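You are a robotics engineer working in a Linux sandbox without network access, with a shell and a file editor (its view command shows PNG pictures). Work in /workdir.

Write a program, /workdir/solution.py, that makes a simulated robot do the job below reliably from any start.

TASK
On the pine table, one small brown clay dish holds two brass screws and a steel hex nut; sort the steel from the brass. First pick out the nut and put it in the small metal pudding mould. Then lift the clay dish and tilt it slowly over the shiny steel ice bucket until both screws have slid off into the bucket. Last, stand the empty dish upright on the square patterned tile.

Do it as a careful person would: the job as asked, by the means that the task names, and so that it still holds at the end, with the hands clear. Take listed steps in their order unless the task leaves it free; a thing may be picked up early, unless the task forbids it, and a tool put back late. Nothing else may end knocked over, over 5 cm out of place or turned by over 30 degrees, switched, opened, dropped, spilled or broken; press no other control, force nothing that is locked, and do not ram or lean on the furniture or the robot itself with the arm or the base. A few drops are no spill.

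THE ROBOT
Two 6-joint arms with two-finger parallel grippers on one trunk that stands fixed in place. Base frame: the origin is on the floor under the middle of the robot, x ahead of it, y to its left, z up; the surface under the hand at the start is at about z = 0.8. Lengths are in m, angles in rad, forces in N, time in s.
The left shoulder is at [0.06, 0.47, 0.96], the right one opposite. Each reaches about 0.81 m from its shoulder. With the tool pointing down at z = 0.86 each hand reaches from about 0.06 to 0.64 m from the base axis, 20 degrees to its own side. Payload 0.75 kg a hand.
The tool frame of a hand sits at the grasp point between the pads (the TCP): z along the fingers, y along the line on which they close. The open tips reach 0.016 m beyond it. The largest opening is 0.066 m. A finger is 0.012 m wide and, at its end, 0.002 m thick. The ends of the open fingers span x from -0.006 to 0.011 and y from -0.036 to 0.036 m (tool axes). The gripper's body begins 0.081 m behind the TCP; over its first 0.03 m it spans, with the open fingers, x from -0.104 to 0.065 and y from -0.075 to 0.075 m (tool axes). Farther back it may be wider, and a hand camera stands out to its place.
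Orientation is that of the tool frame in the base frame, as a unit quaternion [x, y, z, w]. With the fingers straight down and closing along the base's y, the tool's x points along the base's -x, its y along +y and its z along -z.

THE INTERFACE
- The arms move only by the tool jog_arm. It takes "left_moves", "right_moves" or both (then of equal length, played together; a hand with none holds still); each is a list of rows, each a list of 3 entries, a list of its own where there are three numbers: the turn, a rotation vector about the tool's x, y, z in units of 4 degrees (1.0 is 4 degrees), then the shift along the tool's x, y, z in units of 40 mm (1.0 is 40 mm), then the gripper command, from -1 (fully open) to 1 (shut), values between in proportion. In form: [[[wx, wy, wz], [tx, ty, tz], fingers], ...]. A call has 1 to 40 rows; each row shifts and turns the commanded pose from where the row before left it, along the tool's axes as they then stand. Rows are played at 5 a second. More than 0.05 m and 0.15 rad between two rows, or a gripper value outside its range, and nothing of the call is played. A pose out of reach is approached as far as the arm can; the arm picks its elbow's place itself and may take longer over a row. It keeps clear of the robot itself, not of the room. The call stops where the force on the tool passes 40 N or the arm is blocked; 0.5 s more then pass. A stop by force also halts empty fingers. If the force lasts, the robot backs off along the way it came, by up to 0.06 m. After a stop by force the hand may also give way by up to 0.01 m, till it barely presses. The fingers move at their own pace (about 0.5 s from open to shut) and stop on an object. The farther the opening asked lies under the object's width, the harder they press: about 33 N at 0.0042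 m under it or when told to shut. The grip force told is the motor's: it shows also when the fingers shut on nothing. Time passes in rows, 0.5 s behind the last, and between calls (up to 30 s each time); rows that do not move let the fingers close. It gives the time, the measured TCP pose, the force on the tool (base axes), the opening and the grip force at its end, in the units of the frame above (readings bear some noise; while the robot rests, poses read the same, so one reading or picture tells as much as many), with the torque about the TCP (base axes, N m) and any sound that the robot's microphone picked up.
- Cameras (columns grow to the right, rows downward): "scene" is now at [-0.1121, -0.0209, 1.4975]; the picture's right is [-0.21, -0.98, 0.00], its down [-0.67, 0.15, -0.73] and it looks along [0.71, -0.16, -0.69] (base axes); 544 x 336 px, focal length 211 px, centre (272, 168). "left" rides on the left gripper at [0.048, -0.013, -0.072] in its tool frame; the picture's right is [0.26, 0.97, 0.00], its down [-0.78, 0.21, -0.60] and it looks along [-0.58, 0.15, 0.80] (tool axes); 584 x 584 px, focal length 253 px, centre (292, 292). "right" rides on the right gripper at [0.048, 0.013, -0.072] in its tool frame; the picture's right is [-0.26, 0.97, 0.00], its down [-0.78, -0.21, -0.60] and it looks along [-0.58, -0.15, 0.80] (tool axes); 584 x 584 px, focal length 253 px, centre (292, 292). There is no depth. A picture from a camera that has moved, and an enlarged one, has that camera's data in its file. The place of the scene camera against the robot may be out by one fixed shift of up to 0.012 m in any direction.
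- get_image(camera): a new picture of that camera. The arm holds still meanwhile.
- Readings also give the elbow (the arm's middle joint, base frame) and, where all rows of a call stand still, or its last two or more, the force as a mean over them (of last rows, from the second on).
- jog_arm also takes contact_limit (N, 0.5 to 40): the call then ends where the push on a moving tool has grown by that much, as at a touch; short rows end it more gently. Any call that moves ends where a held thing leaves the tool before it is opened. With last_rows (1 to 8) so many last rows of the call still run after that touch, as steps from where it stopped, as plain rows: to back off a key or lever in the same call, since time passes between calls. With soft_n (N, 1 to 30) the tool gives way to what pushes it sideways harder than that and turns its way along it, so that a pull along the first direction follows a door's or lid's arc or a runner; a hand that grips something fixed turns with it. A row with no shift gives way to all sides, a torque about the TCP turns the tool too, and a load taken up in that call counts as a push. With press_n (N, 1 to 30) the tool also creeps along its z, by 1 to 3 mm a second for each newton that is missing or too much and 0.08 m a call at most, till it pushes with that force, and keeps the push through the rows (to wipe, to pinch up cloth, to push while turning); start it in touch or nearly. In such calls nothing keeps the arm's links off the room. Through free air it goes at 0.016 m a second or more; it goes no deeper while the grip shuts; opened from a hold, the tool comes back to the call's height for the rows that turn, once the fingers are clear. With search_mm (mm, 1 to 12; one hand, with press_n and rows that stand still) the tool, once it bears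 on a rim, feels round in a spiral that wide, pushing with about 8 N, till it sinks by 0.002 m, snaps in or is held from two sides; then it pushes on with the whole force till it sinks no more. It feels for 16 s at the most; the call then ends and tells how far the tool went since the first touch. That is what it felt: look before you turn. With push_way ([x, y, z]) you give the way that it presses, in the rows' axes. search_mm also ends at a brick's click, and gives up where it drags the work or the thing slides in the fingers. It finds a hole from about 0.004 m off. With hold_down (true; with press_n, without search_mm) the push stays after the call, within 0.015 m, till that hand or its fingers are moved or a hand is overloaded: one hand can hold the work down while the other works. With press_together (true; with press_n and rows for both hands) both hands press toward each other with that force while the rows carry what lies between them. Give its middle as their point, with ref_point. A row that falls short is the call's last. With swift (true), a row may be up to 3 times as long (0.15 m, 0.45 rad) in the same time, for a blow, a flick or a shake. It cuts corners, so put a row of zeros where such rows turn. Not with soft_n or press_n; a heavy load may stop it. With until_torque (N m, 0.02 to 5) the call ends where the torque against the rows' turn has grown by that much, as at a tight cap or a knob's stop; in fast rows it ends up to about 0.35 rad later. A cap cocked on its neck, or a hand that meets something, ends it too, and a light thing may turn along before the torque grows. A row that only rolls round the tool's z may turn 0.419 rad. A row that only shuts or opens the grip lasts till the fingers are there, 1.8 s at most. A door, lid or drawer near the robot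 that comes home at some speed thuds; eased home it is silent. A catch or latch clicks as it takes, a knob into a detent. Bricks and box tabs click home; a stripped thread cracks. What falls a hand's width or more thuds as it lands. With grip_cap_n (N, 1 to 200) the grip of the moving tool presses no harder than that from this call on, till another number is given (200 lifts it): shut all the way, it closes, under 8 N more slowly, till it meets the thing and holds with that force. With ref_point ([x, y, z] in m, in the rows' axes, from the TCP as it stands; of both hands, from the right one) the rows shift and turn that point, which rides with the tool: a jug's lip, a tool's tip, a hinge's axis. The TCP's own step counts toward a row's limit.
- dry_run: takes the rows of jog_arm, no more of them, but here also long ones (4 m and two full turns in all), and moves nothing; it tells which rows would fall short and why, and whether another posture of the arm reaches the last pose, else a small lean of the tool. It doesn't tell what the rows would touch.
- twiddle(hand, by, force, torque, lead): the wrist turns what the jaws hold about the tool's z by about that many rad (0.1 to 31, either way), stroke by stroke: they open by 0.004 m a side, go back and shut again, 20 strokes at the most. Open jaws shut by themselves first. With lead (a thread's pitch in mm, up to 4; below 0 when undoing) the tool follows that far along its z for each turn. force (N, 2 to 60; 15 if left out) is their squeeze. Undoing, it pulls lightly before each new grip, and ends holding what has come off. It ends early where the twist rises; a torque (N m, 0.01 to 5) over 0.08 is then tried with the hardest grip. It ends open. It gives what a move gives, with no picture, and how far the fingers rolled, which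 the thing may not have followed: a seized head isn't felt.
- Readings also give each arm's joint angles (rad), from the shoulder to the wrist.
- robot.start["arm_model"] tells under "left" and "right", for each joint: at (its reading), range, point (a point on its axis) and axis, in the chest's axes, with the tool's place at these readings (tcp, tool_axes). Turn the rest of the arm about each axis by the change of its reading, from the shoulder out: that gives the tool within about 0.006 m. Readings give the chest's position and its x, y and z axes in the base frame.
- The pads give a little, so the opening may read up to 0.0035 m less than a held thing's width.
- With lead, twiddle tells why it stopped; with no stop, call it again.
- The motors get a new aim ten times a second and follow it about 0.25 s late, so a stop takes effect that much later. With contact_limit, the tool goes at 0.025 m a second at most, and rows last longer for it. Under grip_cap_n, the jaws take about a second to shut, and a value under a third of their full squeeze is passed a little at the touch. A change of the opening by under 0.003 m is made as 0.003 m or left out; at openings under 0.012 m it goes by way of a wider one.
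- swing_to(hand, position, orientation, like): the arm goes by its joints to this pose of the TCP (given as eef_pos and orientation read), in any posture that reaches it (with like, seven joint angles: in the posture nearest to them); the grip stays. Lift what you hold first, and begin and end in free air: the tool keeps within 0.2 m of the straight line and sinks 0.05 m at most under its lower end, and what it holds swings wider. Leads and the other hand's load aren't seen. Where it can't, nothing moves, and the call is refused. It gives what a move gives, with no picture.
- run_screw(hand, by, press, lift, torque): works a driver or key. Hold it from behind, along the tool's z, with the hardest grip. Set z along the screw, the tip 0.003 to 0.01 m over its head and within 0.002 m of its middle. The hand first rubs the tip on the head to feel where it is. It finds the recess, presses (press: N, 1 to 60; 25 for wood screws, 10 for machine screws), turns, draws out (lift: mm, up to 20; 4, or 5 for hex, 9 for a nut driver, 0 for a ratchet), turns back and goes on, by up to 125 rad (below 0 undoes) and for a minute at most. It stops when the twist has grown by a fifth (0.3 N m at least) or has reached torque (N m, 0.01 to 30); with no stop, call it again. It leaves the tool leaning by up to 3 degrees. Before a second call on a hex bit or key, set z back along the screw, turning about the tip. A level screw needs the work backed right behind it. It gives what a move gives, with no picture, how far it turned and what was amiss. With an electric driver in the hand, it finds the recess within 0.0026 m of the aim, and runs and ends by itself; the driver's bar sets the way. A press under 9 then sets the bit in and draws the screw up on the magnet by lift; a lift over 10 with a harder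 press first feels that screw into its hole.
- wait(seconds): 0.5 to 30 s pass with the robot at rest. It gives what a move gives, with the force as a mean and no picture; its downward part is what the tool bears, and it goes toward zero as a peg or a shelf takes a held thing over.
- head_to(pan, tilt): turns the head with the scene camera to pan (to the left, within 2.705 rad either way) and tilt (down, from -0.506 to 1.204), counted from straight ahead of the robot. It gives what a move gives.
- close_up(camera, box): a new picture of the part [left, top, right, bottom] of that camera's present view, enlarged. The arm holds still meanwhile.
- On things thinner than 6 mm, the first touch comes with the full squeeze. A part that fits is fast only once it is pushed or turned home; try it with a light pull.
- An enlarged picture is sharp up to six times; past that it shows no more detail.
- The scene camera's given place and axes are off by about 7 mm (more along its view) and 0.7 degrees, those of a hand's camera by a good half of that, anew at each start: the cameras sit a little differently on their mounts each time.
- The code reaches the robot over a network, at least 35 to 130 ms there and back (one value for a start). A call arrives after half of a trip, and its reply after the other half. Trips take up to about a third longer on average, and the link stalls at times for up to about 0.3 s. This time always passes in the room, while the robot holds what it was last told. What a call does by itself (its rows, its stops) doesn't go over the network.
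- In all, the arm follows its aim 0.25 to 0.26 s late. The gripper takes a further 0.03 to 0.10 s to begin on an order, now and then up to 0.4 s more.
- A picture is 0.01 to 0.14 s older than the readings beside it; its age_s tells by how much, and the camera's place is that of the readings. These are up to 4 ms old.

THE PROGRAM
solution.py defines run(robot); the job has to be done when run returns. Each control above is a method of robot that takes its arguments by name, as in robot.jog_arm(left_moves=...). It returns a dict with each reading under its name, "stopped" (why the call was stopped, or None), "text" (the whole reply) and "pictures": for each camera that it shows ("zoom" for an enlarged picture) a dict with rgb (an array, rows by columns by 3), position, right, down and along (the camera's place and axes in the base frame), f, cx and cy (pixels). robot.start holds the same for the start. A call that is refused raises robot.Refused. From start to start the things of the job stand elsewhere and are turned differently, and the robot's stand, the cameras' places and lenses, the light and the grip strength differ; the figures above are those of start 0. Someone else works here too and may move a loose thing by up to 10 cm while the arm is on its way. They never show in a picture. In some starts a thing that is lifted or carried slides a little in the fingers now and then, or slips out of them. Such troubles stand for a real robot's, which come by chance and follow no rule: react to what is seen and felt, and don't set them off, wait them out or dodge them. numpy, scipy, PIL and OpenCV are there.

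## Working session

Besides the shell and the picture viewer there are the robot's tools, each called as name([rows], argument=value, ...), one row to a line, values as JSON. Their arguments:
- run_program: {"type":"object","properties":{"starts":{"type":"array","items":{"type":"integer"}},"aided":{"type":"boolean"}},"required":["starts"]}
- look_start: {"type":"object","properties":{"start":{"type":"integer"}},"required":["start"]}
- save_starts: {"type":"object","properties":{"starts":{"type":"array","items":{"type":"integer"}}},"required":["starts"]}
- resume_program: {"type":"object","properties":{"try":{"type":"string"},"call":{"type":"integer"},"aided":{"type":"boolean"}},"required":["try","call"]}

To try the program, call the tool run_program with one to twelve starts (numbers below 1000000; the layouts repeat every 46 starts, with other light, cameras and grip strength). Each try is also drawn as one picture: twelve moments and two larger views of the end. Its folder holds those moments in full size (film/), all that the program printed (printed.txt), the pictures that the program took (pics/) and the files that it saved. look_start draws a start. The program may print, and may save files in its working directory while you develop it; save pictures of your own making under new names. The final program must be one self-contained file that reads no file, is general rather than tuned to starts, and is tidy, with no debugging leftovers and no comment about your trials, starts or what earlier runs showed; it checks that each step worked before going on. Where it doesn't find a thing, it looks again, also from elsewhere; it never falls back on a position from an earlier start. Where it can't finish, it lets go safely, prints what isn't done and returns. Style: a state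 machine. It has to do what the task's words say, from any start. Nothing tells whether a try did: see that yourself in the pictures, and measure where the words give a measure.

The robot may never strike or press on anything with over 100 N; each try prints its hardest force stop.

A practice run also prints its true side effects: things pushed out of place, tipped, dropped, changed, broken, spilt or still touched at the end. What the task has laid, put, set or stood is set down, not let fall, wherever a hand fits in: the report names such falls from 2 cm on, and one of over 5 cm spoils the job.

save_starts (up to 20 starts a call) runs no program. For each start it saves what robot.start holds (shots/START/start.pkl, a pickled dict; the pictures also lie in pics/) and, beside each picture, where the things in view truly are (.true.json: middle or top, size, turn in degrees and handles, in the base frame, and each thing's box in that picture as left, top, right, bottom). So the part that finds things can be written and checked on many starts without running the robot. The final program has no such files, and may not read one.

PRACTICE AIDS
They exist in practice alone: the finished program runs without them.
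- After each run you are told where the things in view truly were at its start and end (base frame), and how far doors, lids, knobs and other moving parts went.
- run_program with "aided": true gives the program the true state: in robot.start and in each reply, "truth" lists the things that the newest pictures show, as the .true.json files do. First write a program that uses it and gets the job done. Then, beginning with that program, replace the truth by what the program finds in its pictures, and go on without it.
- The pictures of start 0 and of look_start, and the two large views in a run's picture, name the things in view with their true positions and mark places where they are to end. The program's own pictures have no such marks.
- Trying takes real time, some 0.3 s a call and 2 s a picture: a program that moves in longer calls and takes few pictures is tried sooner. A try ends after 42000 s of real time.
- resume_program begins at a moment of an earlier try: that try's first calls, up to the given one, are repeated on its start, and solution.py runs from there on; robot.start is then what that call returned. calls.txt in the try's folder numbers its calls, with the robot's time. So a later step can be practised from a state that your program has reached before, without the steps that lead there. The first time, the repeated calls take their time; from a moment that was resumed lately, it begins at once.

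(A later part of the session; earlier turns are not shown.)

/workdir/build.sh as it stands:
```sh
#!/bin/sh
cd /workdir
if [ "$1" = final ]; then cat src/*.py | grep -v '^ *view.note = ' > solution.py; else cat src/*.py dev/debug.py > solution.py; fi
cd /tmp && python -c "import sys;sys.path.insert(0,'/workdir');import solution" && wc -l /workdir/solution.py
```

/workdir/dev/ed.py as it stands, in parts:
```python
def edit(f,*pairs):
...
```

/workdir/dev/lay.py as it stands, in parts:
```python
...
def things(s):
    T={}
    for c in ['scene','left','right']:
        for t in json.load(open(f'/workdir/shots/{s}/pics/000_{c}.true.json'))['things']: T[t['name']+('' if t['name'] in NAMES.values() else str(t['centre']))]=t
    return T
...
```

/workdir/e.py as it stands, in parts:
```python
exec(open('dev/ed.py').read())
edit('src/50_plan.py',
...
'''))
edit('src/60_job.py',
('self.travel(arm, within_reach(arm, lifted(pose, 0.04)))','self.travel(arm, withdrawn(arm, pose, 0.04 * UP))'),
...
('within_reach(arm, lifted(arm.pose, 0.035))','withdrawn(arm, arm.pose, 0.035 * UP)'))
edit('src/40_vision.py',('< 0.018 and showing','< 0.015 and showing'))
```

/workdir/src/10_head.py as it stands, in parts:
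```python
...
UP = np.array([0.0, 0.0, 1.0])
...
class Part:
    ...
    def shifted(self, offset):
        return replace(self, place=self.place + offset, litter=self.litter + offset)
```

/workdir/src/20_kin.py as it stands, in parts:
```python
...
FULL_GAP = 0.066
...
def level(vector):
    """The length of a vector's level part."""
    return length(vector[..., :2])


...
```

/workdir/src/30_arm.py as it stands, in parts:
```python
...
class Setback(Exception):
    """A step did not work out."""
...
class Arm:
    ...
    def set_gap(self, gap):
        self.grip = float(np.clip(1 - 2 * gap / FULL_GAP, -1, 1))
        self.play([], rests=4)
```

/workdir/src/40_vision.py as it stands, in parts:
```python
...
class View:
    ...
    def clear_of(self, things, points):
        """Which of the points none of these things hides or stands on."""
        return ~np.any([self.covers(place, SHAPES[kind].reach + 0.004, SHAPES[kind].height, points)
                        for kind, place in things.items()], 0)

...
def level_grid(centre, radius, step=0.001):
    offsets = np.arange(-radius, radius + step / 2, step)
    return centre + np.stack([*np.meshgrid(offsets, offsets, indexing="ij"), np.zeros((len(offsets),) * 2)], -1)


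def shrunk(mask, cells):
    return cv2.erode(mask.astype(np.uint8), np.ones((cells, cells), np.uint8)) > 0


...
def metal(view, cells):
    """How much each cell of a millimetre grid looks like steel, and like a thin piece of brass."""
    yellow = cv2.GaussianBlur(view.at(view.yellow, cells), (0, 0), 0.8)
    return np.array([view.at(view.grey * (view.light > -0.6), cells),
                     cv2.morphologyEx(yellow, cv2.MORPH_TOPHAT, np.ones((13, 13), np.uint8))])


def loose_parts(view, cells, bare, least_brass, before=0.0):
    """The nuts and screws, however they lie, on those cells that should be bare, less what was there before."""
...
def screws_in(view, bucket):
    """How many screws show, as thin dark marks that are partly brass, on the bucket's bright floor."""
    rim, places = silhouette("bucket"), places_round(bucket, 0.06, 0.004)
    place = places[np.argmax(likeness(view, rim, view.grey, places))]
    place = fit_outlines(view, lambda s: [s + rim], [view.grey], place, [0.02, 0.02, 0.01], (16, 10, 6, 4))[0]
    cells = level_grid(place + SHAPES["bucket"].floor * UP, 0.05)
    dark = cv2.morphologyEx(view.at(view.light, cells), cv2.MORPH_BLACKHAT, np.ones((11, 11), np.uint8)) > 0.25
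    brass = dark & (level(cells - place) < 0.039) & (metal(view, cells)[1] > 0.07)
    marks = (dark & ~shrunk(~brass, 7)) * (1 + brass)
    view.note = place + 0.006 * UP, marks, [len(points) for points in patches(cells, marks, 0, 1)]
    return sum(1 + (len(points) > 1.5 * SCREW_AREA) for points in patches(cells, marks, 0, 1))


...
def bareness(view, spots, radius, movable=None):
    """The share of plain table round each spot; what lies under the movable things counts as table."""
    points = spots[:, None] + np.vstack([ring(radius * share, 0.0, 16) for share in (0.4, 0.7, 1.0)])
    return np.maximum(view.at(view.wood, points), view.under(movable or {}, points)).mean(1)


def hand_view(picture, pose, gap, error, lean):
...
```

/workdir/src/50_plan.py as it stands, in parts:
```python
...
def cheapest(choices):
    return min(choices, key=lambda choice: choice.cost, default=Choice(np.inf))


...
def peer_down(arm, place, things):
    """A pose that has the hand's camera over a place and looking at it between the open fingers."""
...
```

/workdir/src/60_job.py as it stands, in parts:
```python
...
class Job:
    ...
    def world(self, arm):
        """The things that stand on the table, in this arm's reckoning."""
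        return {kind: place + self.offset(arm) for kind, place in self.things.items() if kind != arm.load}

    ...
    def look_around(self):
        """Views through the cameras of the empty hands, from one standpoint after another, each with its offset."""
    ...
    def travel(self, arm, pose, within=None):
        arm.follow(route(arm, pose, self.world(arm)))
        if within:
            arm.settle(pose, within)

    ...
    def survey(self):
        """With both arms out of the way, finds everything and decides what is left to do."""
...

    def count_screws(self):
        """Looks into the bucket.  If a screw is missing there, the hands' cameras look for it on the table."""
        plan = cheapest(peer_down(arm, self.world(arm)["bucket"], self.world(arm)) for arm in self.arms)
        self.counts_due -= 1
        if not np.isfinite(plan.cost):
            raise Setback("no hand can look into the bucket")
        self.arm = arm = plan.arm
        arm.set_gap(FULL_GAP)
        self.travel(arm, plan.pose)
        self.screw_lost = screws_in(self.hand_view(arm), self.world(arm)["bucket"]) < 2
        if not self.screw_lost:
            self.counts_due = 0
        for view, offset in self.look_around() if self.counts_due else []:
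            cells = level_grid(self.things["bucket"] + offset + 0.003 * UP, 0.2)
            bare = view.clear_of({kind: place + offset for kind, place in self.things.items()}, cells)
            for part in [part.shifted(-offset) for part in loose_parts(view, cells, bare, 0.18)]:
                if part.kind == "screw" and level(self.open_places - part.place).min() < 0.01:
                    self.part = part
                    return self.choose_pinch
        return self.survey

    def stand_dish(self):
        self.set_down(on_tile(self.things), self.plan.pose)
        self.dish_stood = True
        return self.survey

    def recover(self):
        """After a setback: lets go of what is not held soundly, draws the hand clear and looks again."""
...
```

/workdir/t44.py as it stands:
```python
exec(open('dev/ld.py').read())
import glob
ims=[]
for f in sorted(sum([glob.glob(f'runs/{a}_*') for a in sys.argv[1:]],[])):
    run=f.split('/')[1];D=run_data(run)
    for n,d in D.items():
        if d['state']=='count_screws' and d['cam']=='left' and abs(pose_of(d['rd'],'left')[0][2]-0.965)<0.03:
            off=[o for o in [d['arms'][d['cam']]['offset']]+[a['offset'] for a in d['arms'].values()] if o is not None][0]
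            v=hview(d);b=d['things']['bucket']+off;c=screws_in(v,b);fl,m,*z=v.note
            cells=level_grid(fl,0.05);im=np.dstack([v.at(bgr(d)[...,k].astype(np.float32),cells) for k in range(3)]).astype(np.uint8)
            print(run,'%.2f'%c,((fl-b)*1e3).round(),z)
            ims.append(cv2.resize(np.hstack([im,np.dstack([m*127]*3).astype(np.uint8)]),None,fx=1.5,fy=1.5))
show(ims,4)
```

```bash
cd /workdir && python - <<'E'
exec(open('dev/ed.py').read())
edit('src/40_vision.py',
('''    brass = dark & (level(cells - place) < 0.039) & (metal(view, cells)[1] > 0.07)
    marks = (dark & ~shrunk(~brass, 7)) * (1 + brass)
''','''    dark &= level(cells - place) < 0.039
    brass = dark & (metal(view, cells)[1] > 0.07)
    marks = (dark & ~shrunk(~brass, 11)) * (1 + brass)
'''))
edit('src/60_job.py',
(('''    def count_screws(self):''','''    def stand_dish(self):'''),'''    def count_screws(self):
        """Looks into the bucket; if a screw is missing, it looks once more after a new survey."""
        plan = cheapest(peer_down(arm, self.world(arm)["bucket"], self.world(arm)) for arm in self.arms)
        self.counts_due -= 1
        if not np.isfinite(plan.cost):
            raise Setback("no hand can look into the bucket")
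        self.arm = arm = plan.arm
        arm.set_gap(FULL_GAP)
        self.travel(arm, plan.pose)
        self.screw_lost = screws_in(self.hand_view(arm), self.world(arm)["bucket"]) < 2
        if not self.screw_lost:
            self.counts_due = 0
        return self.seek_screw if self.screw_lost and not self.counts_due else self.survey

    def seek_screw(self):
        """The scene camera does not show a missing screw: the hands look over the table round the bucket."""
        for view, offset in self.look_around():
            cells = level_grid(self.things["bucket"] + offset + 0.003 * UP, 0.2)
            bare = view.clear_of({kind: place + offset for kind, place in self.things.items()}, cells)
            for part in [part.shifted(-offset) for part in loose_parts(view, cells, bare, 0.18)]:
                was_bare = bareness(self.first_wide, part.place[None], 0.03, self.first_things)[0] > 0.9
                if part.kind == "screw" and was_bare:
                    self.part = part
                    return self.choose_pinch
        return self.survey

'''))
E
./build.sh && python t44.py 029 028 027 | awk '{print $1,$2}' | tr '\n' ' '; cat dev/debug.py | head -120; cat fb.sh; ls dev
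```

```text
1831 /workdir/solution.py
027_start186 0.00 027_start186 1.00 027_start186 1.00 027_start186 2.00 027_start214 0.00 027_start214 1.00 027_start214 2.00 028_start186 2.00 028_start193 2.00 028_start197 2.00 028_start232 2.00 028_start243 2.00 028_start255 3.00 028_start260 2.00 028_start266 2.00 029_start277 2.00 029_start280 2.00 029_start283 2.00 029_start287 2.00 029_start292 2.00 029_start296 2.00 029_start298 2.00 029_start302 2.00 029_start305 2.00 029_start305 2.00 029_start314 2.00 029_start317 2.00 029_start318 2.00 

# ================= debug hooks
import pickle as _pk, functools as _ft, traceback as _tb
np.set_printoptions(precision=3,suppress=True,linewidth=200)
SHOOT=False
_LOG=open('log.txt','w');_DATA=[];_J={}
def P(*a): print(*a,file=_LOG,flush=True)
_SH={'small clay dish':'D','flan mould':'M','ice bucket':'B','tile coaster':'T','hex nut':'N','brass screw':'S'}
def _tr(r): return ' '.join('%s(%.3f,%.3f,%.3f t%d)'%(_SH[t['name']],*t['centre'],t['tilt']) for t in r.get('truth',[]) if t['name'] in _SH)
_call=Link.call
def _c(self,control,**kw):
    r=_call(self,control,**kw);self.n=getattr(self,'n',0)+1
    if r.get('stopped'): P('    STOP',self.n,r['stopped'][:110])
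    h=[l for l in r['text'].split('\n') if l.startswith('heard')]
    if h: P('    ',self.n,h)
    if r.get('pictures'):
        j=_J['j'];self.last=r
        _DATA.append(dict(n=self.n,state=_J.get('s'),cam=kw.get('camera'),rd={k:v for k,v in self.reading.items() if k not in('pictures','truth')},r=r,things=dict(j.things),
            arms={a.side:dict(lean=a.lean,offset=a.offset,err=a.camera_error,load=a.load,hold=a.hold) for a in j.arms}))
    return r
Link.call=_c
def _wrap(cls,name,after=None,before=None):
    f=getattr(cls,name)
    @_ft.wraps(f)
    def g(self,*a,**k):
        if before: before(self,*a,**k)
        try: r=f(self,*a,**k)
        except Setback as e:
            if not getattr(e,'told',0): P('  !! SETBACK in',name,':',e);e.told=1
            raise
        if after: after(self,r,*a,**k)
        return r
    setattr(cls,name,g)
def _enter(n):
    def b(j):
        _J['s']=n;P('%s #%d t=%.0f'%(n.upper(),getattr(j.link,'n',0),j.link.reading['clock']),j.arm.side if j.arm else '')
    return b
_deg=lambda R:np.degrees(turn_of(R)).round(1)
_mm=lambda v:(np.asarray(v)*1000).round(1)
def _plan(j,r): P('  plan',r.__name__,j.arm.side,'cost %.1f'%j.plan.cost,'tilt %.0f'%np.degrees(np.arccos(-j.plan.pose[1][2,2])),'stretch %.3f'%j.arm.joints(j.plan.pose)[1])
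for n in ['survey','seek_nut','choose_pinch','pick_part','choose_way','hand_over','put_part','choose_dish_grip','pick_dish','pour_screws','stand_dish','count_screws','recover','give_up']+[n for n in globals().get('_MORE',[])]:
    if hasattr(Job,n): _wrap(Job,n,before=_enter(n),after=_plan if n.startswith('choose') else None)
_wrap(Job,'find_things',lambda j,r:P('  seen',{k:v[:2].round(3).tolist() for k,v in j.things.items()},'\n  true',_tr(j.link.last)))
_wrap(Job,'sight',lambda j,r,kind,*a:P('  sight#%d'%j.link.n,kind,'off',_mm(j.arm.offset),'lean',_deg(j.arm.lean)[:2],np.round(r.note,2)))
_wrap(Job,'look_for',lambda j,r,kind,c,rad:P('  look#%d'%j.link.n,kind,None if r[1] is None else _mm(r[1]-c)[:2]) if rad>0.1 and (r[1] is None or length(r[1]-c)>0.004) else 0)
def _fw(name,fmt):
    f=globals()[name]
    def g(*a,**k):
        r=f(*a,**k);t=fmt(r,*a,**k)
        if t: P('   ',name,t)
        return r
    globals()[name]=g
_fw('find_brass',lambda r,*a:'%d'%len(r) if len(r) and _J['j'].pours else None)
_fw('resemblance',lambda r,v,e,kind,p:'%s %.2f %d'%(kind,r,v.note[0]))
_fw('holds_nut',lambda r,v,m:'%s %d %.2f'%(r,*v.note))
_fw('stands_on_tile',lambda r,v,f,t:'%s %d %s'%(r,v.note,_mm(t['dish']-t['tile'])))
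_fw('find_nut',lambda r,v,g,*a:'%s %s'%(None if r is None else (_mm(r.place-g),round(np.degrees(r.across))),np.round(v.note,2)))
_lp=loose_parts
def loose_parts(v,c,b,l,*a):
    v.note=[];r=_lp(v,c,b,l,*a)
    if v.note: P('    loose#%d'%_J['j'].link.n,v.note,'->',[(p.kind,p.place[:2].round(3).tolist()) for p in r])
    return r
_wrap(Job,'sight_load',lambda j,r:P('  load#%d'%j.link.n,'off',_mm(j.arm.offset),'was',_mm(_J['o']),_tr(j.link.last)),lambda j:_J.update(o=j.arm.offset))
def _pre(a,g):
    if g==0: a.link.call('get_image',camera=a.side);P('  pre#%d'%a.link.n,_tr(a.link.last))
def _post(a,r,g):
    if g==0: a.link.call('get_image',camera=a.side);P('  post#%d'%a.link.n,_tr(a.link.last))
if SHOOT: _wrap(Arm,'set_gap',_post,_pre)
_wrap(Job,'check_hold',lambda j,r:P('  hold#%d'%j.link.n,'poured',j.poured,_mm(j.arm.hold[0]),'up in tool',j.arm.hold[1][2].round(2),'gap',j.arm.gap,_tr(j.link.last)))
_wrap(Arm,'set_gap',lambda a,r,g:P('  gap#%d %.3f -> %.4f'%(a.link.n,g,a.gap),a.link.reading[a.side+'_grasp_force'],'tip',a.pose[0].round(4)))
def _gl(a,r,pose,step=0.008,learn=True):
    if not learn: P('  glide#%d miss'%a.link.n,_mm(a.pose[0]-pose[0]),'F',a.link.reading[a.side+'_wrist_force'])
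_wrap(Arm,'glide',_gl)
def run(robot):
    j=_J['j']=Job(robot)
    try: j.run()
    except Exception: P(_tb.format_exc());raise
    finally:
        P('END t=%.0f'%j.link.reading['clock'],j.nut_sorted,j.poured,j.dish_stood,j.setbacks)
        if j.setbacks and j.dish_stood: print(j.setbacks)
        _pk.dump(_DATA,open('log.pkl','wb'))
_fw('screws_in',lambda r,v,b:'%s %s'%(r,v.note[2]))
#!/bin/sh
cd /workdir; ./build.sh >/dev/null; echo "FAULT='$*'.split()" >> solution.py; cat dev/faults.py >> solution.py; cd /tmp && python -c "import sys;sys.path.insert(0,'/workdir');import solution"
base.py
data.py
debug.py
e1.py
e2.py
e3.py
e4.py
e5.py
e6.py
e7.py
ed.py
faults.py
kin.py
lay.py
ld.py
spill.py
vis0.py
```

```bash
cd /workdir && cat src/30_arm.py src/50_plan.py
```

```text
# ---------------------------------------------------------------- moving an arm

class Setback(Exception):
    """A step did not work out."""


class Link:
    """The robot's controls, with the newest readings kept at hand."""

    def __init__(self, robot):
        self.robot, self.reading = robot, robot.start

    def call(self, control, **arguments):
        try:
            reply = getattr(self.robot, control)(**arguments)
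        except self.robot.Refused as refusal:
            raise Setback(f"{control} was refused: {refusal}") from refusal
        if "left_eef_pos" in reply:
            self.reading = reply
        return reply


class Arm:
    """One arm, with what has been learned about its errors.

    Friction holds the joints back, so every aim is led by a learned amount.  The hand truly leans
    otherwise than it reads (lean), and it finds things a little off the scene camera's places (offset).
    """

    def __init__(self, link, side):
        self.link, self.side = link, side
        self.lean, self.offset, self.camera_error = np.eye(3), None, None
        self.load, self.hold = None, None
        camera, (tip, axes) = link.reading["pictures"][side], self.read_pose
        self.eye = (camera["position"] - tip) @ axes  # where its camera sits, in tool axes
        self.grip, self.aim = -1.0, self.read_pose
        self.way, self.learned = np.zeros(6), {1: np.zeros(6), -1: np.zeros(6)}

    @property
    def q(self):
        mirror = -1 if self.side == "left" else 1
        angles = np.array(self.link.reading[self.side + "_joint angles"])
        return angles[[0, 1, 3, 4, 5, 6]] * [mirror, 1, 1, mirror, 1, mirror]

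    @property
    def read_pose(self):
        axes = Rotation.from_quat(self.link.reading[self.side + "_orientation"]).as_matrix()
        return np.array(self.link.reading[self.side + "_eef_pos"]) + axes @ TCP_TO_TIP, axes

    @property
    def pose(self):
        tip, axes = self.read_pose
        return tip, self.lean.T @ axes

    @property
    def gap(self):
        return self.link.reading[self.side + "_finger_gap"]

    @property
    def dish_hold(self):
        return self.hold if self.load == "dish" else None

    def joints(self, pose):
        return joints_for(self.side, pose[0], self.lean @ pose[1])

    def pose_at(self, q):
        tip, axes = forward(self.side, q)
        return tip, self.lean.T @ axes

    def lead(self, q):
        rising = np.array([0.002, 0.006, 0.004, 0.003, 0.004, 0.002]) + self.learned[1]
        falling = self.learned[-1] - [0.003, 0.017 + 0.026 * max(q[1], 0), 0.008, 0.003, 0.004, 0.002]
        return np.where(self.way > 0, rising, np.where(self.way < 0, falling, 0.0))

    def rows_to(self, pose):
        """The rows of jog_arm that take the aim to this pose."""
        rows = []
        for tip, axes in blend(self.aim, pose, 0.045, 0.14):
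            shift = self.aim[1].T @ (tip - self.aim[0] - (axes - self.aim[1]) @ TCP_TO_TIP)
            rows.append([(turn_of(self.aim[1].T @ axes) / np.radians(4)).tolist(), (shift / 0.04).tolist(), self.grip])
            self.aim = tip, axes
        return rows

    def play(self, rows, rests=1):
        """Plays the rows and rests a moment; False where a force stopped them."""
        rows = rows + [[[0.0] * 3, [0.0] * 3, self.grip]] * rests
        for first in range(0, len(rows), 40):
            stopped = self.link.call("jog_arm", **{self.side + "_moves": rows[first:first + 40]})["stopped"]
            if stopped:
                self.aim, self.way = self.read_pose, np.zeros(6)
            if self.load and self.gap < HELD_GAPS[self.load][0]:
                raise Setback(f"the {self.load} slipped from the fingers")
            if stopped and "blocked" in stopped:
                raise Setback(f"the {self.side} arm is blocked")
            if stopped:
                return False
        return True

    def drive(self, goals, learn=True):
        """Takes the joints through these angles, one row each."""
        expected, driven, rows = self.q, np.zeros(6, bool), []
        held = joints_for(self.side, *self.aim)[0]
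        for goal in goals:
            step = goal - expected
            moving = (np.abs(step) > 0.002) | (step * self.way > 0.0003)
            self.way = np.where(moving, np.sign(step), self.way)
            expected = np.where(moving, goal, expected)
            driven |= moving
            rows += self.rows_to(forward(self.side, np.where(driven, expected + self.lead(expected), held)))
        if not self.play(rows):
            return False
        if learn:
            miss = np.clip(expected - self.q, -0.012, 0.012) * driven
            for way in (1, -1):
                self.learned[way] = np.clip(self.learned[way] + miss * np.where(self.way == way, 0.7, 0.3), -0.02, 0.02)
        return True

    def follow(self, path, learn=True):
        """Drives along a path.  Friction alone can trip the force stop, so a stop is tried again."""
        for _ in range(4):
            if self.drive(path, learn):
                return
            path = path[np.argmin(length(path - self.q)):]
            path = np.vstack([self.q + (path[0] - self.q) * np.array([[0.33], [0.67]]), path])
        raise Setback(f"the {self.side} arm is blocked")

    def glide(self, pose, step=0.008, learn=True):
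        """Goes straight to a pose near by."""
        self.follow(np.array([self.joints(stage)[0] for stage in blend(self.pose, pose, step, 0.06)]), learn)

    def settle(self, pose, within):
        """Trims the tip's place in free air, sparing the shoulder, whose friction is by far the greatest."""
        for _ in range(4):
            miss = pose[0] - self.pose[0]
            if length(miss * [1, 1, 0.5]) < within:
                return
            q = self.q
            tip, axes = self.pose_at(q)
            tips, turned = self.pose_at(q + 1e-4 * np.eye(6))
            slopes = np.vstack([(tips - tip).T, 0.03 * turn_of(turned @ axes.T).T]) / 1e-4
            wanted = np.r_[miss, 0.03 * turn_of(pose[1] @ axes.T)]
            if length(miss) < 0.006:
                slopes[:, 1] = 0
            self.drive([q + np.linalg.solve(slopes.T @ slopes + 1e-4 * np.eye(6), slopes.T @ wanted)])

    def touch_down(self, pose):
        """Sinks through the pose in short steps till the ground stops the hand, then stops pressing."""
        for depth in np.arange(-0.007, 0.024, 0.005):
            height = self.pose[0][2]
            self.follow(self.joints(lifted(pose, -depth))[0][None], learn=False)
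            if depth > -0.005 and height - self.pose[0][2] < 0.002:
                break
        self.way = np.zeros(6)
        self.play(self.rows_to(forward(self.side, self.q - [0, 0.004, 0, 0, 0, 0])))

    def set_gap(self, gap):
        self.grip = float(np.clip(1 - 2 * gap / FULL_GAP, -1, 1))
        self.play([], rests=4)


# ---------------------------------------------------------------- planning

JOINT_LOW = np.array([-2.6, -1.7, 0.1, -2.8, 0.3, -2.7])
JOINT_HIGH = np.array([2.6, 1.17, 3.0, 2.8, 2.1, 2.7])
EASY_STRETCH, LONGEST_STRETCH = 0.57, 0.592  # from the shoulder to the wrist
NUT_GAP, RIM_GAP = 0.027, 0.026
WALL_LEAN = np.radians(14)
YAWS = degrees(0, 350, 10)
TILTS = degrees(0, 120, 15)
HAND_OVER_COST = 4.0
EDGE_ROOM = 0.1  # a load is best kept this far in from the table's front
CLEAR_Z = 0.965  # a hand at this height passes over all the things


@dataclass
class Choice:
    """A way to do one step; an infinite cost says that there is none."""
    cost: float
    arm: Arm = None
    pose: tuple = None
    details: tuple = None


def cheapest(choices):
    return min(choices, key=lambda choice: choice.cost, default=Choice(np.inf))


def without(things, *kinds):
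    return {kind: place for kind, place in things.items() if kind not in kinds}


def excess(value, free, scale):
    return (np.maximum(value - free, 0) / scale) ** 2


def finger_points(gap, backs):
    """The outer corners of both fingers at these distances behind the tip, in tool axes."""
    back, front, sign = combinations(backs, [0, 1], [-1, 1])
    x = np.where(front, 0.006 + 0.2 * back, -0.004 - 0.34 * back)
    return np.stack([x, sign * (gap / 2 + 0.0015 + 0.43 * back), -back], -1)


def body_balls(arm, q, gap, hold=None):
    """Centres and radii of balls that stand for hand, forearm and a held dish."""
    fingers = finger_points(gap, [0.0, 0.006, 0.013, 0.022, 0.033, 0.047, 0.065])
    balls = [[*point, 0.0] for point in fingers]
    balls += [[x, y, -0.11, 0.018] for x in (-0.02, 0.012) for y in (-0.06, -0.02, 0.02, 0.06)]
    balls += [[0.05, 0, -0.102, 0.025], [-0.06, 0, -0.125, 0.03], [-0.09, 0, -0.125, 0.03], [0, 0, -0.16, 0.04]]
    if hold is not None:
        shell = np.vstack([ring(0.012, 0.0, 3), ring(0.03, 0.0, 8), ring(0.051, 0.0, 12), ring(0.06, 0.03, 16)])
        balls += [[*point, 0.0] for point in (shell - hold[0]) @ hold[1]]
    balls = np.array(balls)
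    tip, axes = arm.pose_at(q)
    wrist = tip - apply(axes, WRIST_TO_TIP)
    forearm = wrist[..., None, :] + np.linspace(0, 1, 6)[:, None] * (elbow_of(arm.side, q) - wrist)[..., None, :]
    centres = np.concatenate([tip[..., None, :] + balls[:, :3] @ inverse(axes), forearm], -2)
    return centres, np.r_[balls[:, 3], np.full(6, 0.04)]


def clearance(balls, things):
    """The least room between the balls and the things, which are round and may be hollow."""
    centres, radii = balls
    least = np.full(centres.shape[:-2], 1.0)
    for kind, place in things.items():
        shape, offset = SHAPES[kind], centres - place
        r, z = length(offset[..., :2]), offset[..., 2]
        room = np.hypot(np.maximum(r - shape.reach, 0), np.maximum(z - shape.height, 0))
        room += np.minimum(np.maximum(r - shape.reach, z - shape.height), 0)
        if shape.hollow:
            room = np.maximum(room, np.interp(z, [0, shape.height], shape.hollow) - r)
        least = np.minimum(least, (room - radii).min(-1))
    return least


def posture_cost(q, stretch):
    cost = excess(stretch, 0.53, 0.035) + excess(stretch, 0.575, 0.007)
    cost += excess(-q[..., 4], -0.65, 0.3) + excess(q[..., 4], 1.9, 0.3) + excess(np.abs(q[..., 5]), 1.2, 1.5)
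    folded = (np.abs(q[..., 5]) > 2.0) & (q[..., 4] > 1.3)
    barred = (stretch > LONGEST_STRETCH) | (q < JOINT_LOW).any(-1) | (q > JOINT_HIGH).any(-1) | folded
    return np.where(barred, np.inf, cost)


def pose_cost(arm, pose, gap, things, margin=0.008):
    """How awkward these poses are for the arm, and how near they bring it to the things and the table."""
    q, stretch = arm.joints(pose)
    cost = posture_cost(q, stretch)
    able = np.isfinite(cost)
    centres, radii = body_balls(arm, q[able], gap)
    headroom = (centres[..., radii > 0, 2] - radii[radii > 0]).min(-1) - TABLE_Z
    room = np.minimum(clearance((centres, radii), things), headroom)
    cost[able] += np.where(room < margin, np.inf, excess(-room, -0.03, 0.015))
    return cost


def litter_room(pose, points, litter):
    """The least level distance from these tool points to small loose things."""
    if not len(litter):
        return np.full(pose[0].shape[:-1], 1.0)
    placed = pose[0][..., None, :] + points @ inverse(pose[1])
    return cKDTree(litter[:, :2]).query(placed[..., :2])[0].min(-1)


def pitched(yaw, pitch):
    """Tool axes with the fingers down and closing across the yaw, the wrist leaning back by the pitch."""
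    return about(2, yaw) @ about(1, np.pi - pitch)


def park_pose(arm, yaw=0.0):
    return np.array([0.3, SHOULDER[arm.side][1], 1.15]), pitched(yaw, 0.0)


def lookouts(arm):
    """Poses from which the hand's camera overlooks the arm's half of the table."""
    side = np.sign(SHOULDER[arm.side][1])
    return [(np.array([0.42, side * y, 1.05]), pitched(0.0, 0.15)) for y in (0.38, 0.14)]


def best_pose(arm, cost, pose, *details):
    best = np.unravel_index(np.argmin(cost), cost.shape)
    return Choice(cost[best], arm, (pose[0][best], pose[1][best]), tuple(detail[best] for detail in details))


def waiting_pose(arm, things):
    """A pose out of the scene camera's way but over the table, with the load turned about the vertical only."""
    x, yaw = combinations(np.arange(0.38, 0.57, 0.03), degrees(-45, 45, 15))
    tips = np.stack([x, np.full_like(x, 0.9 * SHOULDER[arm.side][1]), np.full_like(x, CLEAR_Z)], -1)
    pose = tips, about(2, yaw - arm.q[0]) @ arm.pose[1]
    return best_pose(arm, pose_cost(arm, pose, arm.gap, things) + length(arm.joints(pose)[0] - arm.q), pose).pose


def peer_down(arm, place, things):
    """A pose that has the hand's camera over a place and looking at it between the open fingers."""
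    spin, pitch, back = combinations(YAWS, degrees(0, 50, 5), [0.0, 0.02, 0.04, 0.06])
    yaw = bearing(place - SHOULDER[arm.side])
    axes = pitched(yaw, pitch) @ about(2, spin)
    tip = (place - back[:, None] * heading(yaw) - axes @ arm.eye) * [1, 1, 0] + CLEAR_Z * UP
    sight, wanted = place - tip - axes @ arm.eye, axes @ ([0.012, 0.0, 0.0] - arm.eye)
    askew = np.arccos((sight * wanted).sum(1) / length(sight) / length(wanted))
    cost = pose_cost(arm, (tip, axes), FULL_GAP, things) + excess(askew, 0.08, 0.06) + (back / 0.03) ** 2
    return best_pose(arm, cost, (tip, axes))


def pinch(arm, part, things, like=None, shunned=()):
    """A grip on a small part, with the finger ends on the ground beside it."""
    yaw, pitch, ahead, aside = combinations(degrees(0, 354, 6), degrees(-20, 45, 5),
                                            [0, 0.002, 0.004, 0.006], [-0.002, 0, 0.002])
    period = np.pi / 3 if part.kind == "nut" else np.pi
    skew = (yaw + period / 2) % period - period / 2
    yaw = yaw + part.across + np.pi / 2
    axes = pitched(yaw, pitch)
    tip = part.place + ahead[:, None] * heading(yaw) + aside[:, None] * axes[..., 1]
    tip = tip + 0.005 * np.abs(np.sin(pitch))[:, None] * UP
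    cost = pose_cost(arm, (tip, axes), NUT_GAP, without(things, "dish") if part.in_dish else things, 0.002)
    cost += (pitch / 0.5) ** 2 + (skew / 0.4) ** 2
    cost += 100 * np.abs(aside) + ((ahead - 0.009 * np.sin(pitch)) / 0.003) ** 2
    if part.in_dish:
        room = clearance(body_balls(arm, arm.joints((tip, axes))[0], NUT_GAP), {"dish": things["dish"]})
        cost += np.where(room < 0.001, np.inf, excess(-room, -0.008, 0.004))
    sweep = np.vstack([finger_points(gap, [0.0, 0.004]) for gap in (NUT_GAP - 0.007, NUT_GAP)])
    cost += excess(-litter_room((tip, axes), np.vstack([sweep, sweep * [0, 1, 1]]), part.litter), -0.005, 0.002)
    if like is not None:
        cost += length(turn_of(axes @ like.T)) ** 2
    for failed in shunned:
        cost += 3 * np.exp(-(length(turn_of(axes @ failed.T)) / 0.3) ** 2)
    return best_pose(arm, cost, (tip, axes))


def drop_in(arm, vessel, things):
    """A pose inside the mould or the dish that leaves room to open, and from which a small part comes down gently."""
    yaw, pitch, height, shift = combinations(YAWS, degrees(0, 30, 5), [0.01, 0.0135, 0.017], np.arange(5) * 0.004)
    tip = things[vessel] + (SHAPES[vessel].floor + height)[:, None] * UP + shift[:, None] * heading(yaw)
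    pose = tip, pitched(yaw, pitch)
    cost = pose_cost(arm, pose, 0.022, without(things, vessel)) + (pitch / 0.5) ** 2 + (height / 0.012) ** 2
    room = clearance(body_balls(arm, arm.joints(pose)[0], 0.022), {vessel: things[vessel]})
    cost += np.where(room < 0.003, np.inf, excess(-room, -0.008, 0.0025))
    return best_pose(arm, cost, pose)


def rim_holds(arm):
    """Tool poses in the dish's frame that pinch its wall, and how much each is disliked."""
    pitch, flip = combinations(np.radians([-45, -37, -28, -19, -10, 0, 10, 19, 28, 37, 45]), [1, -1])
    wall = about(1, WALL_LEAN)
    axes = wall @ about(0, pitch) @ pitched(flip * np.pi / 2, 0.0)
    tip = np.array([0.0537, 0.0, 0.023]) + axes[..., 2] * (0.013 / np.cos(pitch))[:, None]
    tip[:, 2] += 0.002 * ramp(np.abs(pitch), 0.45, 0.8)
    in_view = (axes[:, 0, 1] < 0) == (arm.side == "left")
    return facing(tip, axes), (pitch / 0.35) ** 2 + np.where(in_view, 0.0, 1.0)


def holding(hold, place, frame):
    """The tool pose that has a dish, held in this way, at this place and in these axes."""
    return place + apply(frame, hold[0]), frame @ hold[1]


def held_place(hold, pose):
    """Where the thing is that a tool in this pose holds in this way."""
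    return pose[0] - pose[1] @ hold[1].T @ hold[0]


def facing(tip, axes):
    """A hold on the dish, turned about the dish's axis so that the grip lies on its x axis."""
    back = about(2, -bearing(tip))
    return apply(back, tip), back @ axes


def stand_costs(arm, holds, place, things, litter=()):
    """Costs and poses, by hold and yaw, for a hand that holds a thing standing at this place."""
    pose = holding((holds[0][..., None, :], holds[1][..., None, :, :]), place, about(2, YAWS))
    tips = np.vstack([finger_points(RIM_GAP, [0.0, 0.006]), [[0, 0, 0]]])
    return pose_cost(arm, pose, RIM_GAP, things) + excess(-litter_room(pose, tips, litter), -0.006, 0.004), pose


def rim_grip(arm, things, litter, onward, like=None):
    """A grip on the dish's wall; onward tells for each hold what the rest of the way would cost."""
    cost, pose = stand_costs(arm, rim_holds(arm)[0], things["dish"], without(things, "dish"), things["dish"] + litter)
    cost = cost + onward[:, None]
    if like is not None:
        cost += length(turn_of((pose[1] @ like.T).reshape(-1, 3, 3))).reshape(cost.shape) ** 2
    return best_pose(arm, cost, pose)


def goal_costs(arm, goal, things):
    """The holds that the arm can take on what is bound for this goal, and the cost of bringing it there with each."""
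    if goal in ("mould", "dish"):
        pitch = degrees(0, 40, 10)
        return (np.zeros((len(pitch), 3)), pitched(0.0, pitch)), (pitch / 0.5) ** 2 + drop_in(arm, goal, things).cost
    holds, dislike = rim_holds(arm)
    if goal == "bucket":
        return holds, dislike + [pour(arm, hold, things).cost for hold in zip(*holds)]
    return holds, dislike + stand_costs(arm, holds, on_tile(things), without(things, "dish", "tile"))[0].min(1)


def on_tile(things):
    return things["tile"] + SHAPES["tile"].height * UP


def free_spots(things, radius, front):
    """Places between the two arms where the table has room for a thing of this radius, and how cramped each is."""
    x, y = combinations(np.arange(front + radius, 0.62, 0.02), np.arange(-0.24, 0.25, 0.02))
    spots = np.stack([x, y, np.full_like(x, TABLE_Z)], -1)
    room = np.min([level(spots - place) - SHAPES[kind].reach - radius for kind, place in things.items()], 0)
    kept = room >= min(0.012, room.max())
    cramped = excess(-room, -0.06, 0.025) + excess(front + EDGE_ROOM, x, 0.022)
    return spots[kept], np.where(room < 0.012, np.inf, cramped)[kept]


def pour_poses(arm, hold, bucket, lip, way, slack, tilt):
    """Tool poses that tip the dish towards the bearing `way` over the spot of its rim at the angle `lip`."""
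    lip, way, slack, tilt = np.broadcast_arrays(lip, way, slack, tilt)
    frame = about(2, way) @ about(1, tilt) @ about(2, -lip)
    edge = bucket + (SHAPES["bucket"].height + 0.02) * UP - 0.012 * heading(way)
    edge = edge + np.maximum(0.033 * np.cos(tilt) - 0.006 * np.sin(tilt), 0)[..., None] * UP
    edge = edge + 0.008 * np.maximum(np.cos(tilt), 0)[..., None] * UP
    early = np.clip(1 - tilt / np.radians(65), 0, 1)
    edge = edge + (slack * early)[..., None] * heading(bearing(SHOULDER[arm.side] - bucket))
    return holding(hold, edge - apply(frame, 0.057 * heading(lip) + 0.033 * UP), frame)


def pour(arm, hold, things):
    lip, way, slack = combinations(degrees(110, 250, 17.5), degrees(0, 345, 15), [0.0, 0.035, 0.07])
    pose = pour_poses(arm, hold, things["bucket"], lip[:, None], way[:, None], slack[:, None], TILTS)
    q, stretch = arm.joints(pose)
    able = np.isfinite(posture_cost(q, stretch)).all(1) & (np.abs(np.diff(q, axis=1)).max((1, 2)) < 0.7)
    cost = np.full(len(lip), np.inf)
    cost[able] = pose_cost(arm, (pose[0][able], pose[1][able]), 0.005, without(things, "dish"), 0.012).max(1)
    cost += ((lip - np.pi) / 1.5) ** 2 + (slack / 0.1) ** 2
    return best_pose(arm, cost, (pose[0][:, 0], pose[1][:, 0]), lip, way, slack)


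def raised(arm, q, height):
    """The posture with the wrist brought up to this height, drawn in where the arm is too short."""
    tip, axes = forward(arm.side, q)
    wrist = tip - apply(axes, WRIST_TO_TIP) - SHOULDER[arm.side]
    longest = max(length(wrist), 0.56)
    wrist[2] += max(height - tip[2], 0)
    wrist[:2] *= min(1, np.sqrt(max(longest ** 2 - wrist[2] ** 2, 0.01)) / length(wrist[:2]))
    return joints_for(arm.side, SHOULDER[arm.side] + wrist + apply(axes, WRIST_TO_TIP), axes)[0]


def leg(arm, start, end, step, hold):
    """Postures from one to another; a held dish is kept as level as it is at the two ends."""
    tips, axes = forward(arm.side, np.array([start, end]))
    count = int(1.2 * max(length(tips[1] - tips[0]) / step, np.abs(end - start).max() / (4 * step))) + 1
    share = np.arange(1, count + 1)[:, None] / count
    share = (share + (1 - np.cos(np.pi * share)) / 2) / 2
    q = start + (end - start) * share
    if hold is None:
        return q
    normals = axes @ hold[1][2]
    tip, axes = forward(arm.side, q)
    wanted = normals[0] + (normals[1] - normals[0]) * share
    righted = swing(axes @ hold[1][2], wanted / length(wanted)[:, None]) @ axes
    return joints_for(arm.side, tip + apply(righted - axes, WRIST_TO_TIP), righted)[0]


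def route(arm, goal, things):
    """Postures that lead to the goal pose: straight if that is clear, else over the top."""
    start, end, gap = arm.q, arm.joints(goal)[0], arm.gap
    hold = arm.dish_hold
    step = 0.035 if hold is None else 0.02
    least = clearance(body_balls(arm, np.array([start, end]), gap, hold), things).min() - 0.002
    ends = forward(arm.side, np.array([start, end]))[0]
    ways = []
    for height in [0.0, *np.arange(ends[:, 2].min() + 0.02, 1.12, 0.02)]:
        stops = [start, raised(arm, start, height), raised(arm, end, height), end]
        legs = [leg(arm, a, b, step, hold) for a, b in zip(stops, stops[1:]) if np.abs(b - a).max() > 0.001]
        path = np.vstack([start, *legs])
        centres, radii = body_balls(arm, path, gap, hold)
        lowest = (centres[..., 2] - radii).min(-1)
        smooth = np.abs(np.diff(path, axis=0)).max(initial=0) < 0.4 and np.abs(path[:, 5]).max() < 2.95
        if smooth and lowest.min() > min(lowest[0], lowest[-1], TABLE_Z + 0.04) - 0.003:
            room = clearance((centres, radii), things)
            wanted = np.minimum(least + 0.4 * level(forward(arm.side, path)[0][:, None] - ends).min(1), 0.025)
            if (room > wanted).all():
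                return path
            if room.min() >= min(least, 0.004):
                ways.append((round((room - wanted).min() / 0.003), path))
    if not ways:
        raise Setback(f"there is no clear way for the {arm.side} arm")
    return max(ways, key=lambda way: way[0])[1]


def stand_off(arm, target, axes, things):
    """A pose well clear of everything, from which the hand's camera sees the target."""
    back = target - 0.11 * axes[:, 2]
    for height in max(back[2], TABLE_Z + 0.14) + np.arange(0, 0.11, 0.02):
        pose = at_height(back, height), axes
        if clearance(body_balls(arm, arm.joints(pose)[0], NUT_GAP), things) > 0.03:
            break
    return within_reach(arm, pose)


def within_reach(arm, pose, longest=EASY_STRETCH):
    """The pose, drawn in towards the shoulder if it would stretch the arm too far."""
    wrist = (pose[0] - arm.lean @ pose[1] @ WRIST_TO_TIP - SHOULDER[arm.side]) * [1, 1, 0]
    return pose[0] - wrist / length(wrist) * 1.15 * max(arm.joints(pose)[1] - longest, 0), pose[1]


def withdrawn(arm, pose, shift):
    """The pose, shifted, and drawn in as far as keeps a long arm from stretching any further."""
    return within_reach(arm, (pose[0] + shift, pose[1]), np.clip(arm.joints(pose)[1], EASY_STRETCH, LONGEST_STRETCH))
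```

```bash
cd /workdir && sed -i "s/'count_screws','recover'/'count_screws','seek_screw','recover'/" dev/debug.py && cat dev/faults.py && cat dev/spill.py | head -30; cat sm.sh lg.sh; cat chk.py
```

```text
# ---- injected faults (development only)
_F={'done':set()}
def _once(k):
    if k not in FAULT or k in _F['done']: return False
    _F['done'].add(k);P('  ** FAULT',k);return True
_ps=Job.pour_screws
def pour_screws(j):
    arm=j.arm
    if _once('miss'):
        spots,c=free_spots(without(j.things,'dish'),0.085,j.front());w=without(j.world(arm),'dish')
        best=None
        for i in np.argsort(c+level(spots-j.things['bucket'])*5)[:40]:
            SHAPES['real']=SHAPES['bucket'];fake=spots[i]+arm.offset-0.06*UP;plan=pour(arm,arm.hold,{**w,'bucket':fake,'real':w['bucket']});SHAPES.pop('real')
            if np.isfinite(plan.cost): best=plan;break
        if best is None: return _ps(j)
        P('   fake',fake,plan.cost);j.travel(arm,plan.pose)
        for a,b,s in ((0,120,4),(120,0,-8)): arm.follow(arm.joints(pour_poses(arm,arm.hold,fake,*plan.details,degrees(a,b,s)))[0])
        j.pours+=1;j.poured=True;j.counts_due=2;j.hand_overs=0;return j.choose_way
    for k,t in (('drop0',0),('drop40',40),('drop70',70)):
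        if _once(k):
            j.travel(arm,j.plan.pose,0.005)
            if t: arm.follow(arm.joints(pour_poses(arm,arm.hold,j.world(arm)['bucket'],*j.plan.details,degrees(0,t,2.5)))[0])
            arm.set_gap(0.02);arm.set_gap(0)
    if _once('quit'):
        j.travel(arm,j.plan.pose,0.005);j.setbacks+=['x']*20;raise Setback('quit')
    return _ps(j)
Job.pour_screws=pour_screws
_pp=Job.put_part
def put_part(j):
    arm=j.arm
    if _once('nutdrop'):
        spots,c=free_spots(j.things,0.04,j.front());s=spots[np.argmin(c+level(spots-j.things['mould'])*8+j.spot_costs(arm,arm.hold,spots))]
        j.travel(arm,lifted(best_pose(arm,*stand_costs(arm,arm.hold,s+arm.offset,j.world(arm))).pose,0.07));arm.set_gap(0.03);arm.set_gap(0)
    if _once('nutin'):
        j.travel(arm,lifted(j.plan.pose,0.05),0.003);arm.set_gap(0.03);arm.set_gap(0)
    if _once('quitnut'):
        j.setbacks+=['x']*20;raise Setback('quit')
    return _pp(j)
Job.put_part=put_part
_sd=Job.stand_dish
def stand_dish(j):
    if _once('offtile'):
        d=np.array([0.016,0.018,0]);j.set_down(on_tile(j.things)+d,(j.plan.pose[0]+d,j.plan.pose[1]));return j.survey
    return _sd(j)
Job.stand_dish=stand_dish
_fn=find_nut
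def find_nut(v,*a):
    if v.tip is None and _once('blind'): return None
    return _fn(v,*a)
_se=Job.search
def search(j,kind,g):
    if kind=='mould' and _once('nomould'): return False
    return _se(j,kind,g)
Job.search=search
_fs=Job.find_strays
def find_strays(j):
    r=_fs(j)
    return [] if 'hidden' in FAULT and j.counts_due==2 else r
Job.find_strays=find_strays
_rg=rim_grip
def rim_grip(arm,things,litter,onward,like=None):
    r=_rg(arm,things,litter,onward,like)
    if like is not None and _once('shallow'): r.pose=(r.pose[0]+0.013*(UP+np.tan(WALL_LEAN)*heading(bearing(r.pose[0]-things['dish']))),r.pose[1])
    return r

def spill(j):
    j.survey();j.nut_sorted=True;j.choose_dish_grip();j.pick_dish();arm=j.arm
    spots,c=free_spots(without(j.things,'dish'),0.09,0.36);c=c+np.abs(spots[:,1]-0.15*np.sign(SHOULDER[arm.side][1]))*10
    fake=spots[np.argmin(c)]-0.075*UP;plan=pour(arm,arm.hold,{'bucket':fake+0.03*UP});P('spill at',fake,plan.cost)
    j.travel(arm,plan.pose)
    for a,b,s in ((0,120,5),(120,0,-8)): arm.follow(arm.joints(pour_poses(arm,arm.hold,fake+0.03*UP,*plan.details,degrees(a,b,s)))[0])
    spot=j.things['dish'];ch=best_pose(arm,*stand_costs(arm,arm.hold,spot+arm.offset,j.world(arm)));j.set_down(spot,ch.pose)
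    j.step_aside(arm);j.nut_sorted=False;return fake
def run(robot):
    j=_J['j']=Job(robot)
    try:
        fake=spill(j);_J['s']='spill'
        j.find_things()
        _J['s']='tiles'
        for y in (-0.4,-0.13,0.13,0.4): j.scene_view(np.array([[x,y+d,0.8] for x in (0.28,0.7) for d in (-0.15,0.15)]))
        j.scene_view(at_height(fake,0.8)+ring(0.12,0))
        _J['s']='hand'
        for z in (1.05,0.95):
            j.travel(j.arm,(at_height(fake,z)-[0.03,0,0],pitched(0.0,0.0)));j.hand_view(j.arm)
        P(_tr(j.link.last))
    finally: _pk.dump(_DATA,open('log.pkl','wb'))
#!/bin/sh
# sm.sh run... : one-line story
for r in "$@"; do echo "== $r"; grep '^[A-Z]\|FAULT\|SETB\|STOP\|heard\|fake\|holds_nut\|screws_in\|stands_on\|Error' /workdir/runs/$r/log.txt | grep -v '^CHOOSE\|^RECOVER' | sed -E 's/ t=[0-9]+//; s/ tip .*//; s/stopped in row//; s/; the commanded.*//; s/ \(the readings.*//; s/ (left|right)$//;s/!! SETBACK in/!!/' | tr '\n' '|' | sed 's/  */ /g' | cut -c1-${W:-900}; echo; done
#!/bin/sh
# lg.sh run from to : compact log
sed -n "${2:-1},${3:-400}p" /workdir/runs/$1/log.txt | grep -v '^  true\|^  seen' | sed -E 's/ [MBT]\([^)]*\)//g' | cut -c1-${W:-190}
exec(open('dev/ld.py').read())
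import glob,re
for f in sorted(glob.glob(f'runs/{sys.argv[1]}_*')):
    run=f.split('/')[1];D=run_data(run);last={};scr=[];zmax=0
    for n,d in D.items():
        T=d['r'].get('truth',[])
        for t in T: last[t['name']]=t
        s=[t['centre'] for t in T if t['name']=='brass screw']
        if 'ice bucket' in last: scr.append(sum(level(np.array(c)-last['ice bucket']['centre'])<0.055 and c[2]<0.83 for c in s))
    c=lambda k:np.array(last[k]['centre']);L=open(f+'/log.txt').read()
    sl=re.findall(r'SETBACK in (\w+) : the (\w+) slipped.*\nRECOVER.*\n  gap#\d+ .*tip \[(.*)\]',L)
    print(run[4:],'nut %.0f/%.3f'%(level(c('hex nut')-c('flan mould'))*1e3,c('hex nut')[2]),'screws',max(scr),'dish %.0f t%d'%(level(c('small clay dish')-c('tile coaster'))*1e3,last['small clay dish']['tilt']),'thuds',L.count('thud'),'HO',L.count('HAND_OVER'),'look',L.count('SEEK'),[(a,b,z.split()[-1][:4]) for a,b,z in sl],'loose',L.count('loose#'),'regrip',len(re.findall(r'gap#\d+ 0.000 -> 0.00[3-9]',L)))
```

```bash
cd /workdir && sed -i "s/if 'hidden' in FAULT and j.counts_due==2 else r/if 'hidden' in FAULT and j.counts_due>0 and j.pours==1 else r/" dev/faults.py && ./fb.sh miss hidden
```

```text
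(no output)
```

run_program(starts=[214,305], aided=true)

```text
start 214: the program ran to its end; ended at 454 s after 370 calls; force stops 0; side effects: none; picture: runs/030_start214/film.png
truly, at the start (base frame, m): hex nut middle [0.581, -0.06, 0.81], turned 93.0 degrees; flan mould middle [0.39, 0.063, 0.824], turned 178.0 degrees; small clay dish middle [0.57, -0.06, 0.817], turned 90.0 degrees; ice bucket middle [0.61, 0.11, 0.859], turned 90.0 degrees; brass screw middle [0.569, -0.08, 0.81], turned 96.0 degrees; tile coaster middle [0.55, -0.215, 0.804], turned 56.0 degrees
truly, at the end (base frame, m): hex nut middle [0.397, 0.069, 0.808], turned 121.0 degrees; flan mould middle [0.395, 0.066, 0.824], turned 173.0 degrees; small clay dish middle [0.548, -0.213, 0.825], turned 17.0 degrees; ice bucket middle [0.642, 0.204, 0.859], turned 88.0 degrees; brass screw middle [0.652, 0.217, 0.807], turned 34.0 degrees; brass screw middle [0.638, 0.194, 0.807], turned -137.0 degrees; tile coaster middle [0.55, -0.215, 0.804], turned 56.0 degrees
['the bucket is not where it was']

start 305: the program ran to its end; ended at 202 s after 165 calls; force stops 0; side effects: none; picture: runs/030_start305/film.png
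truly, at the start (base frame, m): hex nut middle [0.531, -0.073, 0.81], turned 93.0 degrees; flan mould middle [0.363, 0.077, 0.824], turned -170.0 degrees; small clay dish middle [0.52, -0.074, 0.817], turned 90.0 degrees; ice bucket middle [0.56, 0.207, 0.859], turned 97.0 degrees; brass screw middle [0.512, -0.051, 0.81], turned 89.0 degrees; brass screw middle [0.519, -0.094, 0.81], turned 96.0 degrees; tile coaster middle [0.394, -0.234, 0.804], turned -114.0 degrees
truly, at the end (base frame, m): flan mould middle [0.363, 0.077, 0.824], turned -170.0 degrees; small clay dish middle [0.391, -0.232, 0.825], turned 42.0 degrees; ice bucket middle [0.56, 0.207, 0.859], turned 97.0 degrees; brass screw middle [0.559, 0.188, 0.807], turned -3.0 degrees; brass screw middle [0.543, 0.207, 0.808], turned 33.0 degrees; tile coaster middle [0.394, -0.234, 0.804], turned -114.0 degrees
```

```bash
cd /workdir && W=2500 ./sm.sh 030_start214 030_start305; python chk.py 030
```

```text
== 030_start214
SURVEY #0|PICK_PART #17|PUT_PART #33| holds_nut True 2201 1.38|SURVEY #47|PICK_DISH #54| !! pick_dish : the bucket is not where it was|SURVEY #60|PICK_DISH #72| ** FAULT miss| fake [0.452 0.216 0.741] 0.42156277660035235|HAND_OVER #96|SURVEY #108|COUNT_SCREWS #120| screws_in 0 []|SURVEY #123|COUNT_SCREWS #135| screws_in 0 []|SEEK_SCREW #138|PICK_PART #148|PUT_PART #166|SURVEY #183|PICK_PART #195|PUT_PART #217|SURVEY #239|PICK_DISH #251|POUR_SCREWS #269| 275 ['heard: thud, thud']|HAND_OVER #279|SURVEY #295|COUNT_SCREWS #307| screws_in 2 [350]|SURVEY #310|PICK_DISH #322|STAND_DISH #341|SURVEY #356| stands_on_tile True 0 [1.4 2.3 8. ]|END True True True ['the bucket is not where it was']|

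== 030_start305
SURVEY #0|PICK_PART #17|PUT_PART #34| holds_nut True 2385 1.34|SURVEY #50|PICK_DISH #57| ** FAULT miss|POUR_SCREWS #74| 80 ['heard: thud']|HAND_OVER #84|SURVEY #96|COUNT_SCREWS #108| screws_in 2 [183, 195]|SURVEY #111|PICK_DISH #123|STAND_DISH #139|SURVEY #151| stands_on_tile True 0 [-1.9 0.4 8. ]|END True True True []|

start214 nut 4/0.808 screws 2 dish 3 t0 thuds 2 HO 2 look 1 [] loose 8 regrip 7
start305 nut 12/0.808 screws 2 dish 4 t0 thuds 1 HO 1 look 0 [] loose 0 regrip 2
```

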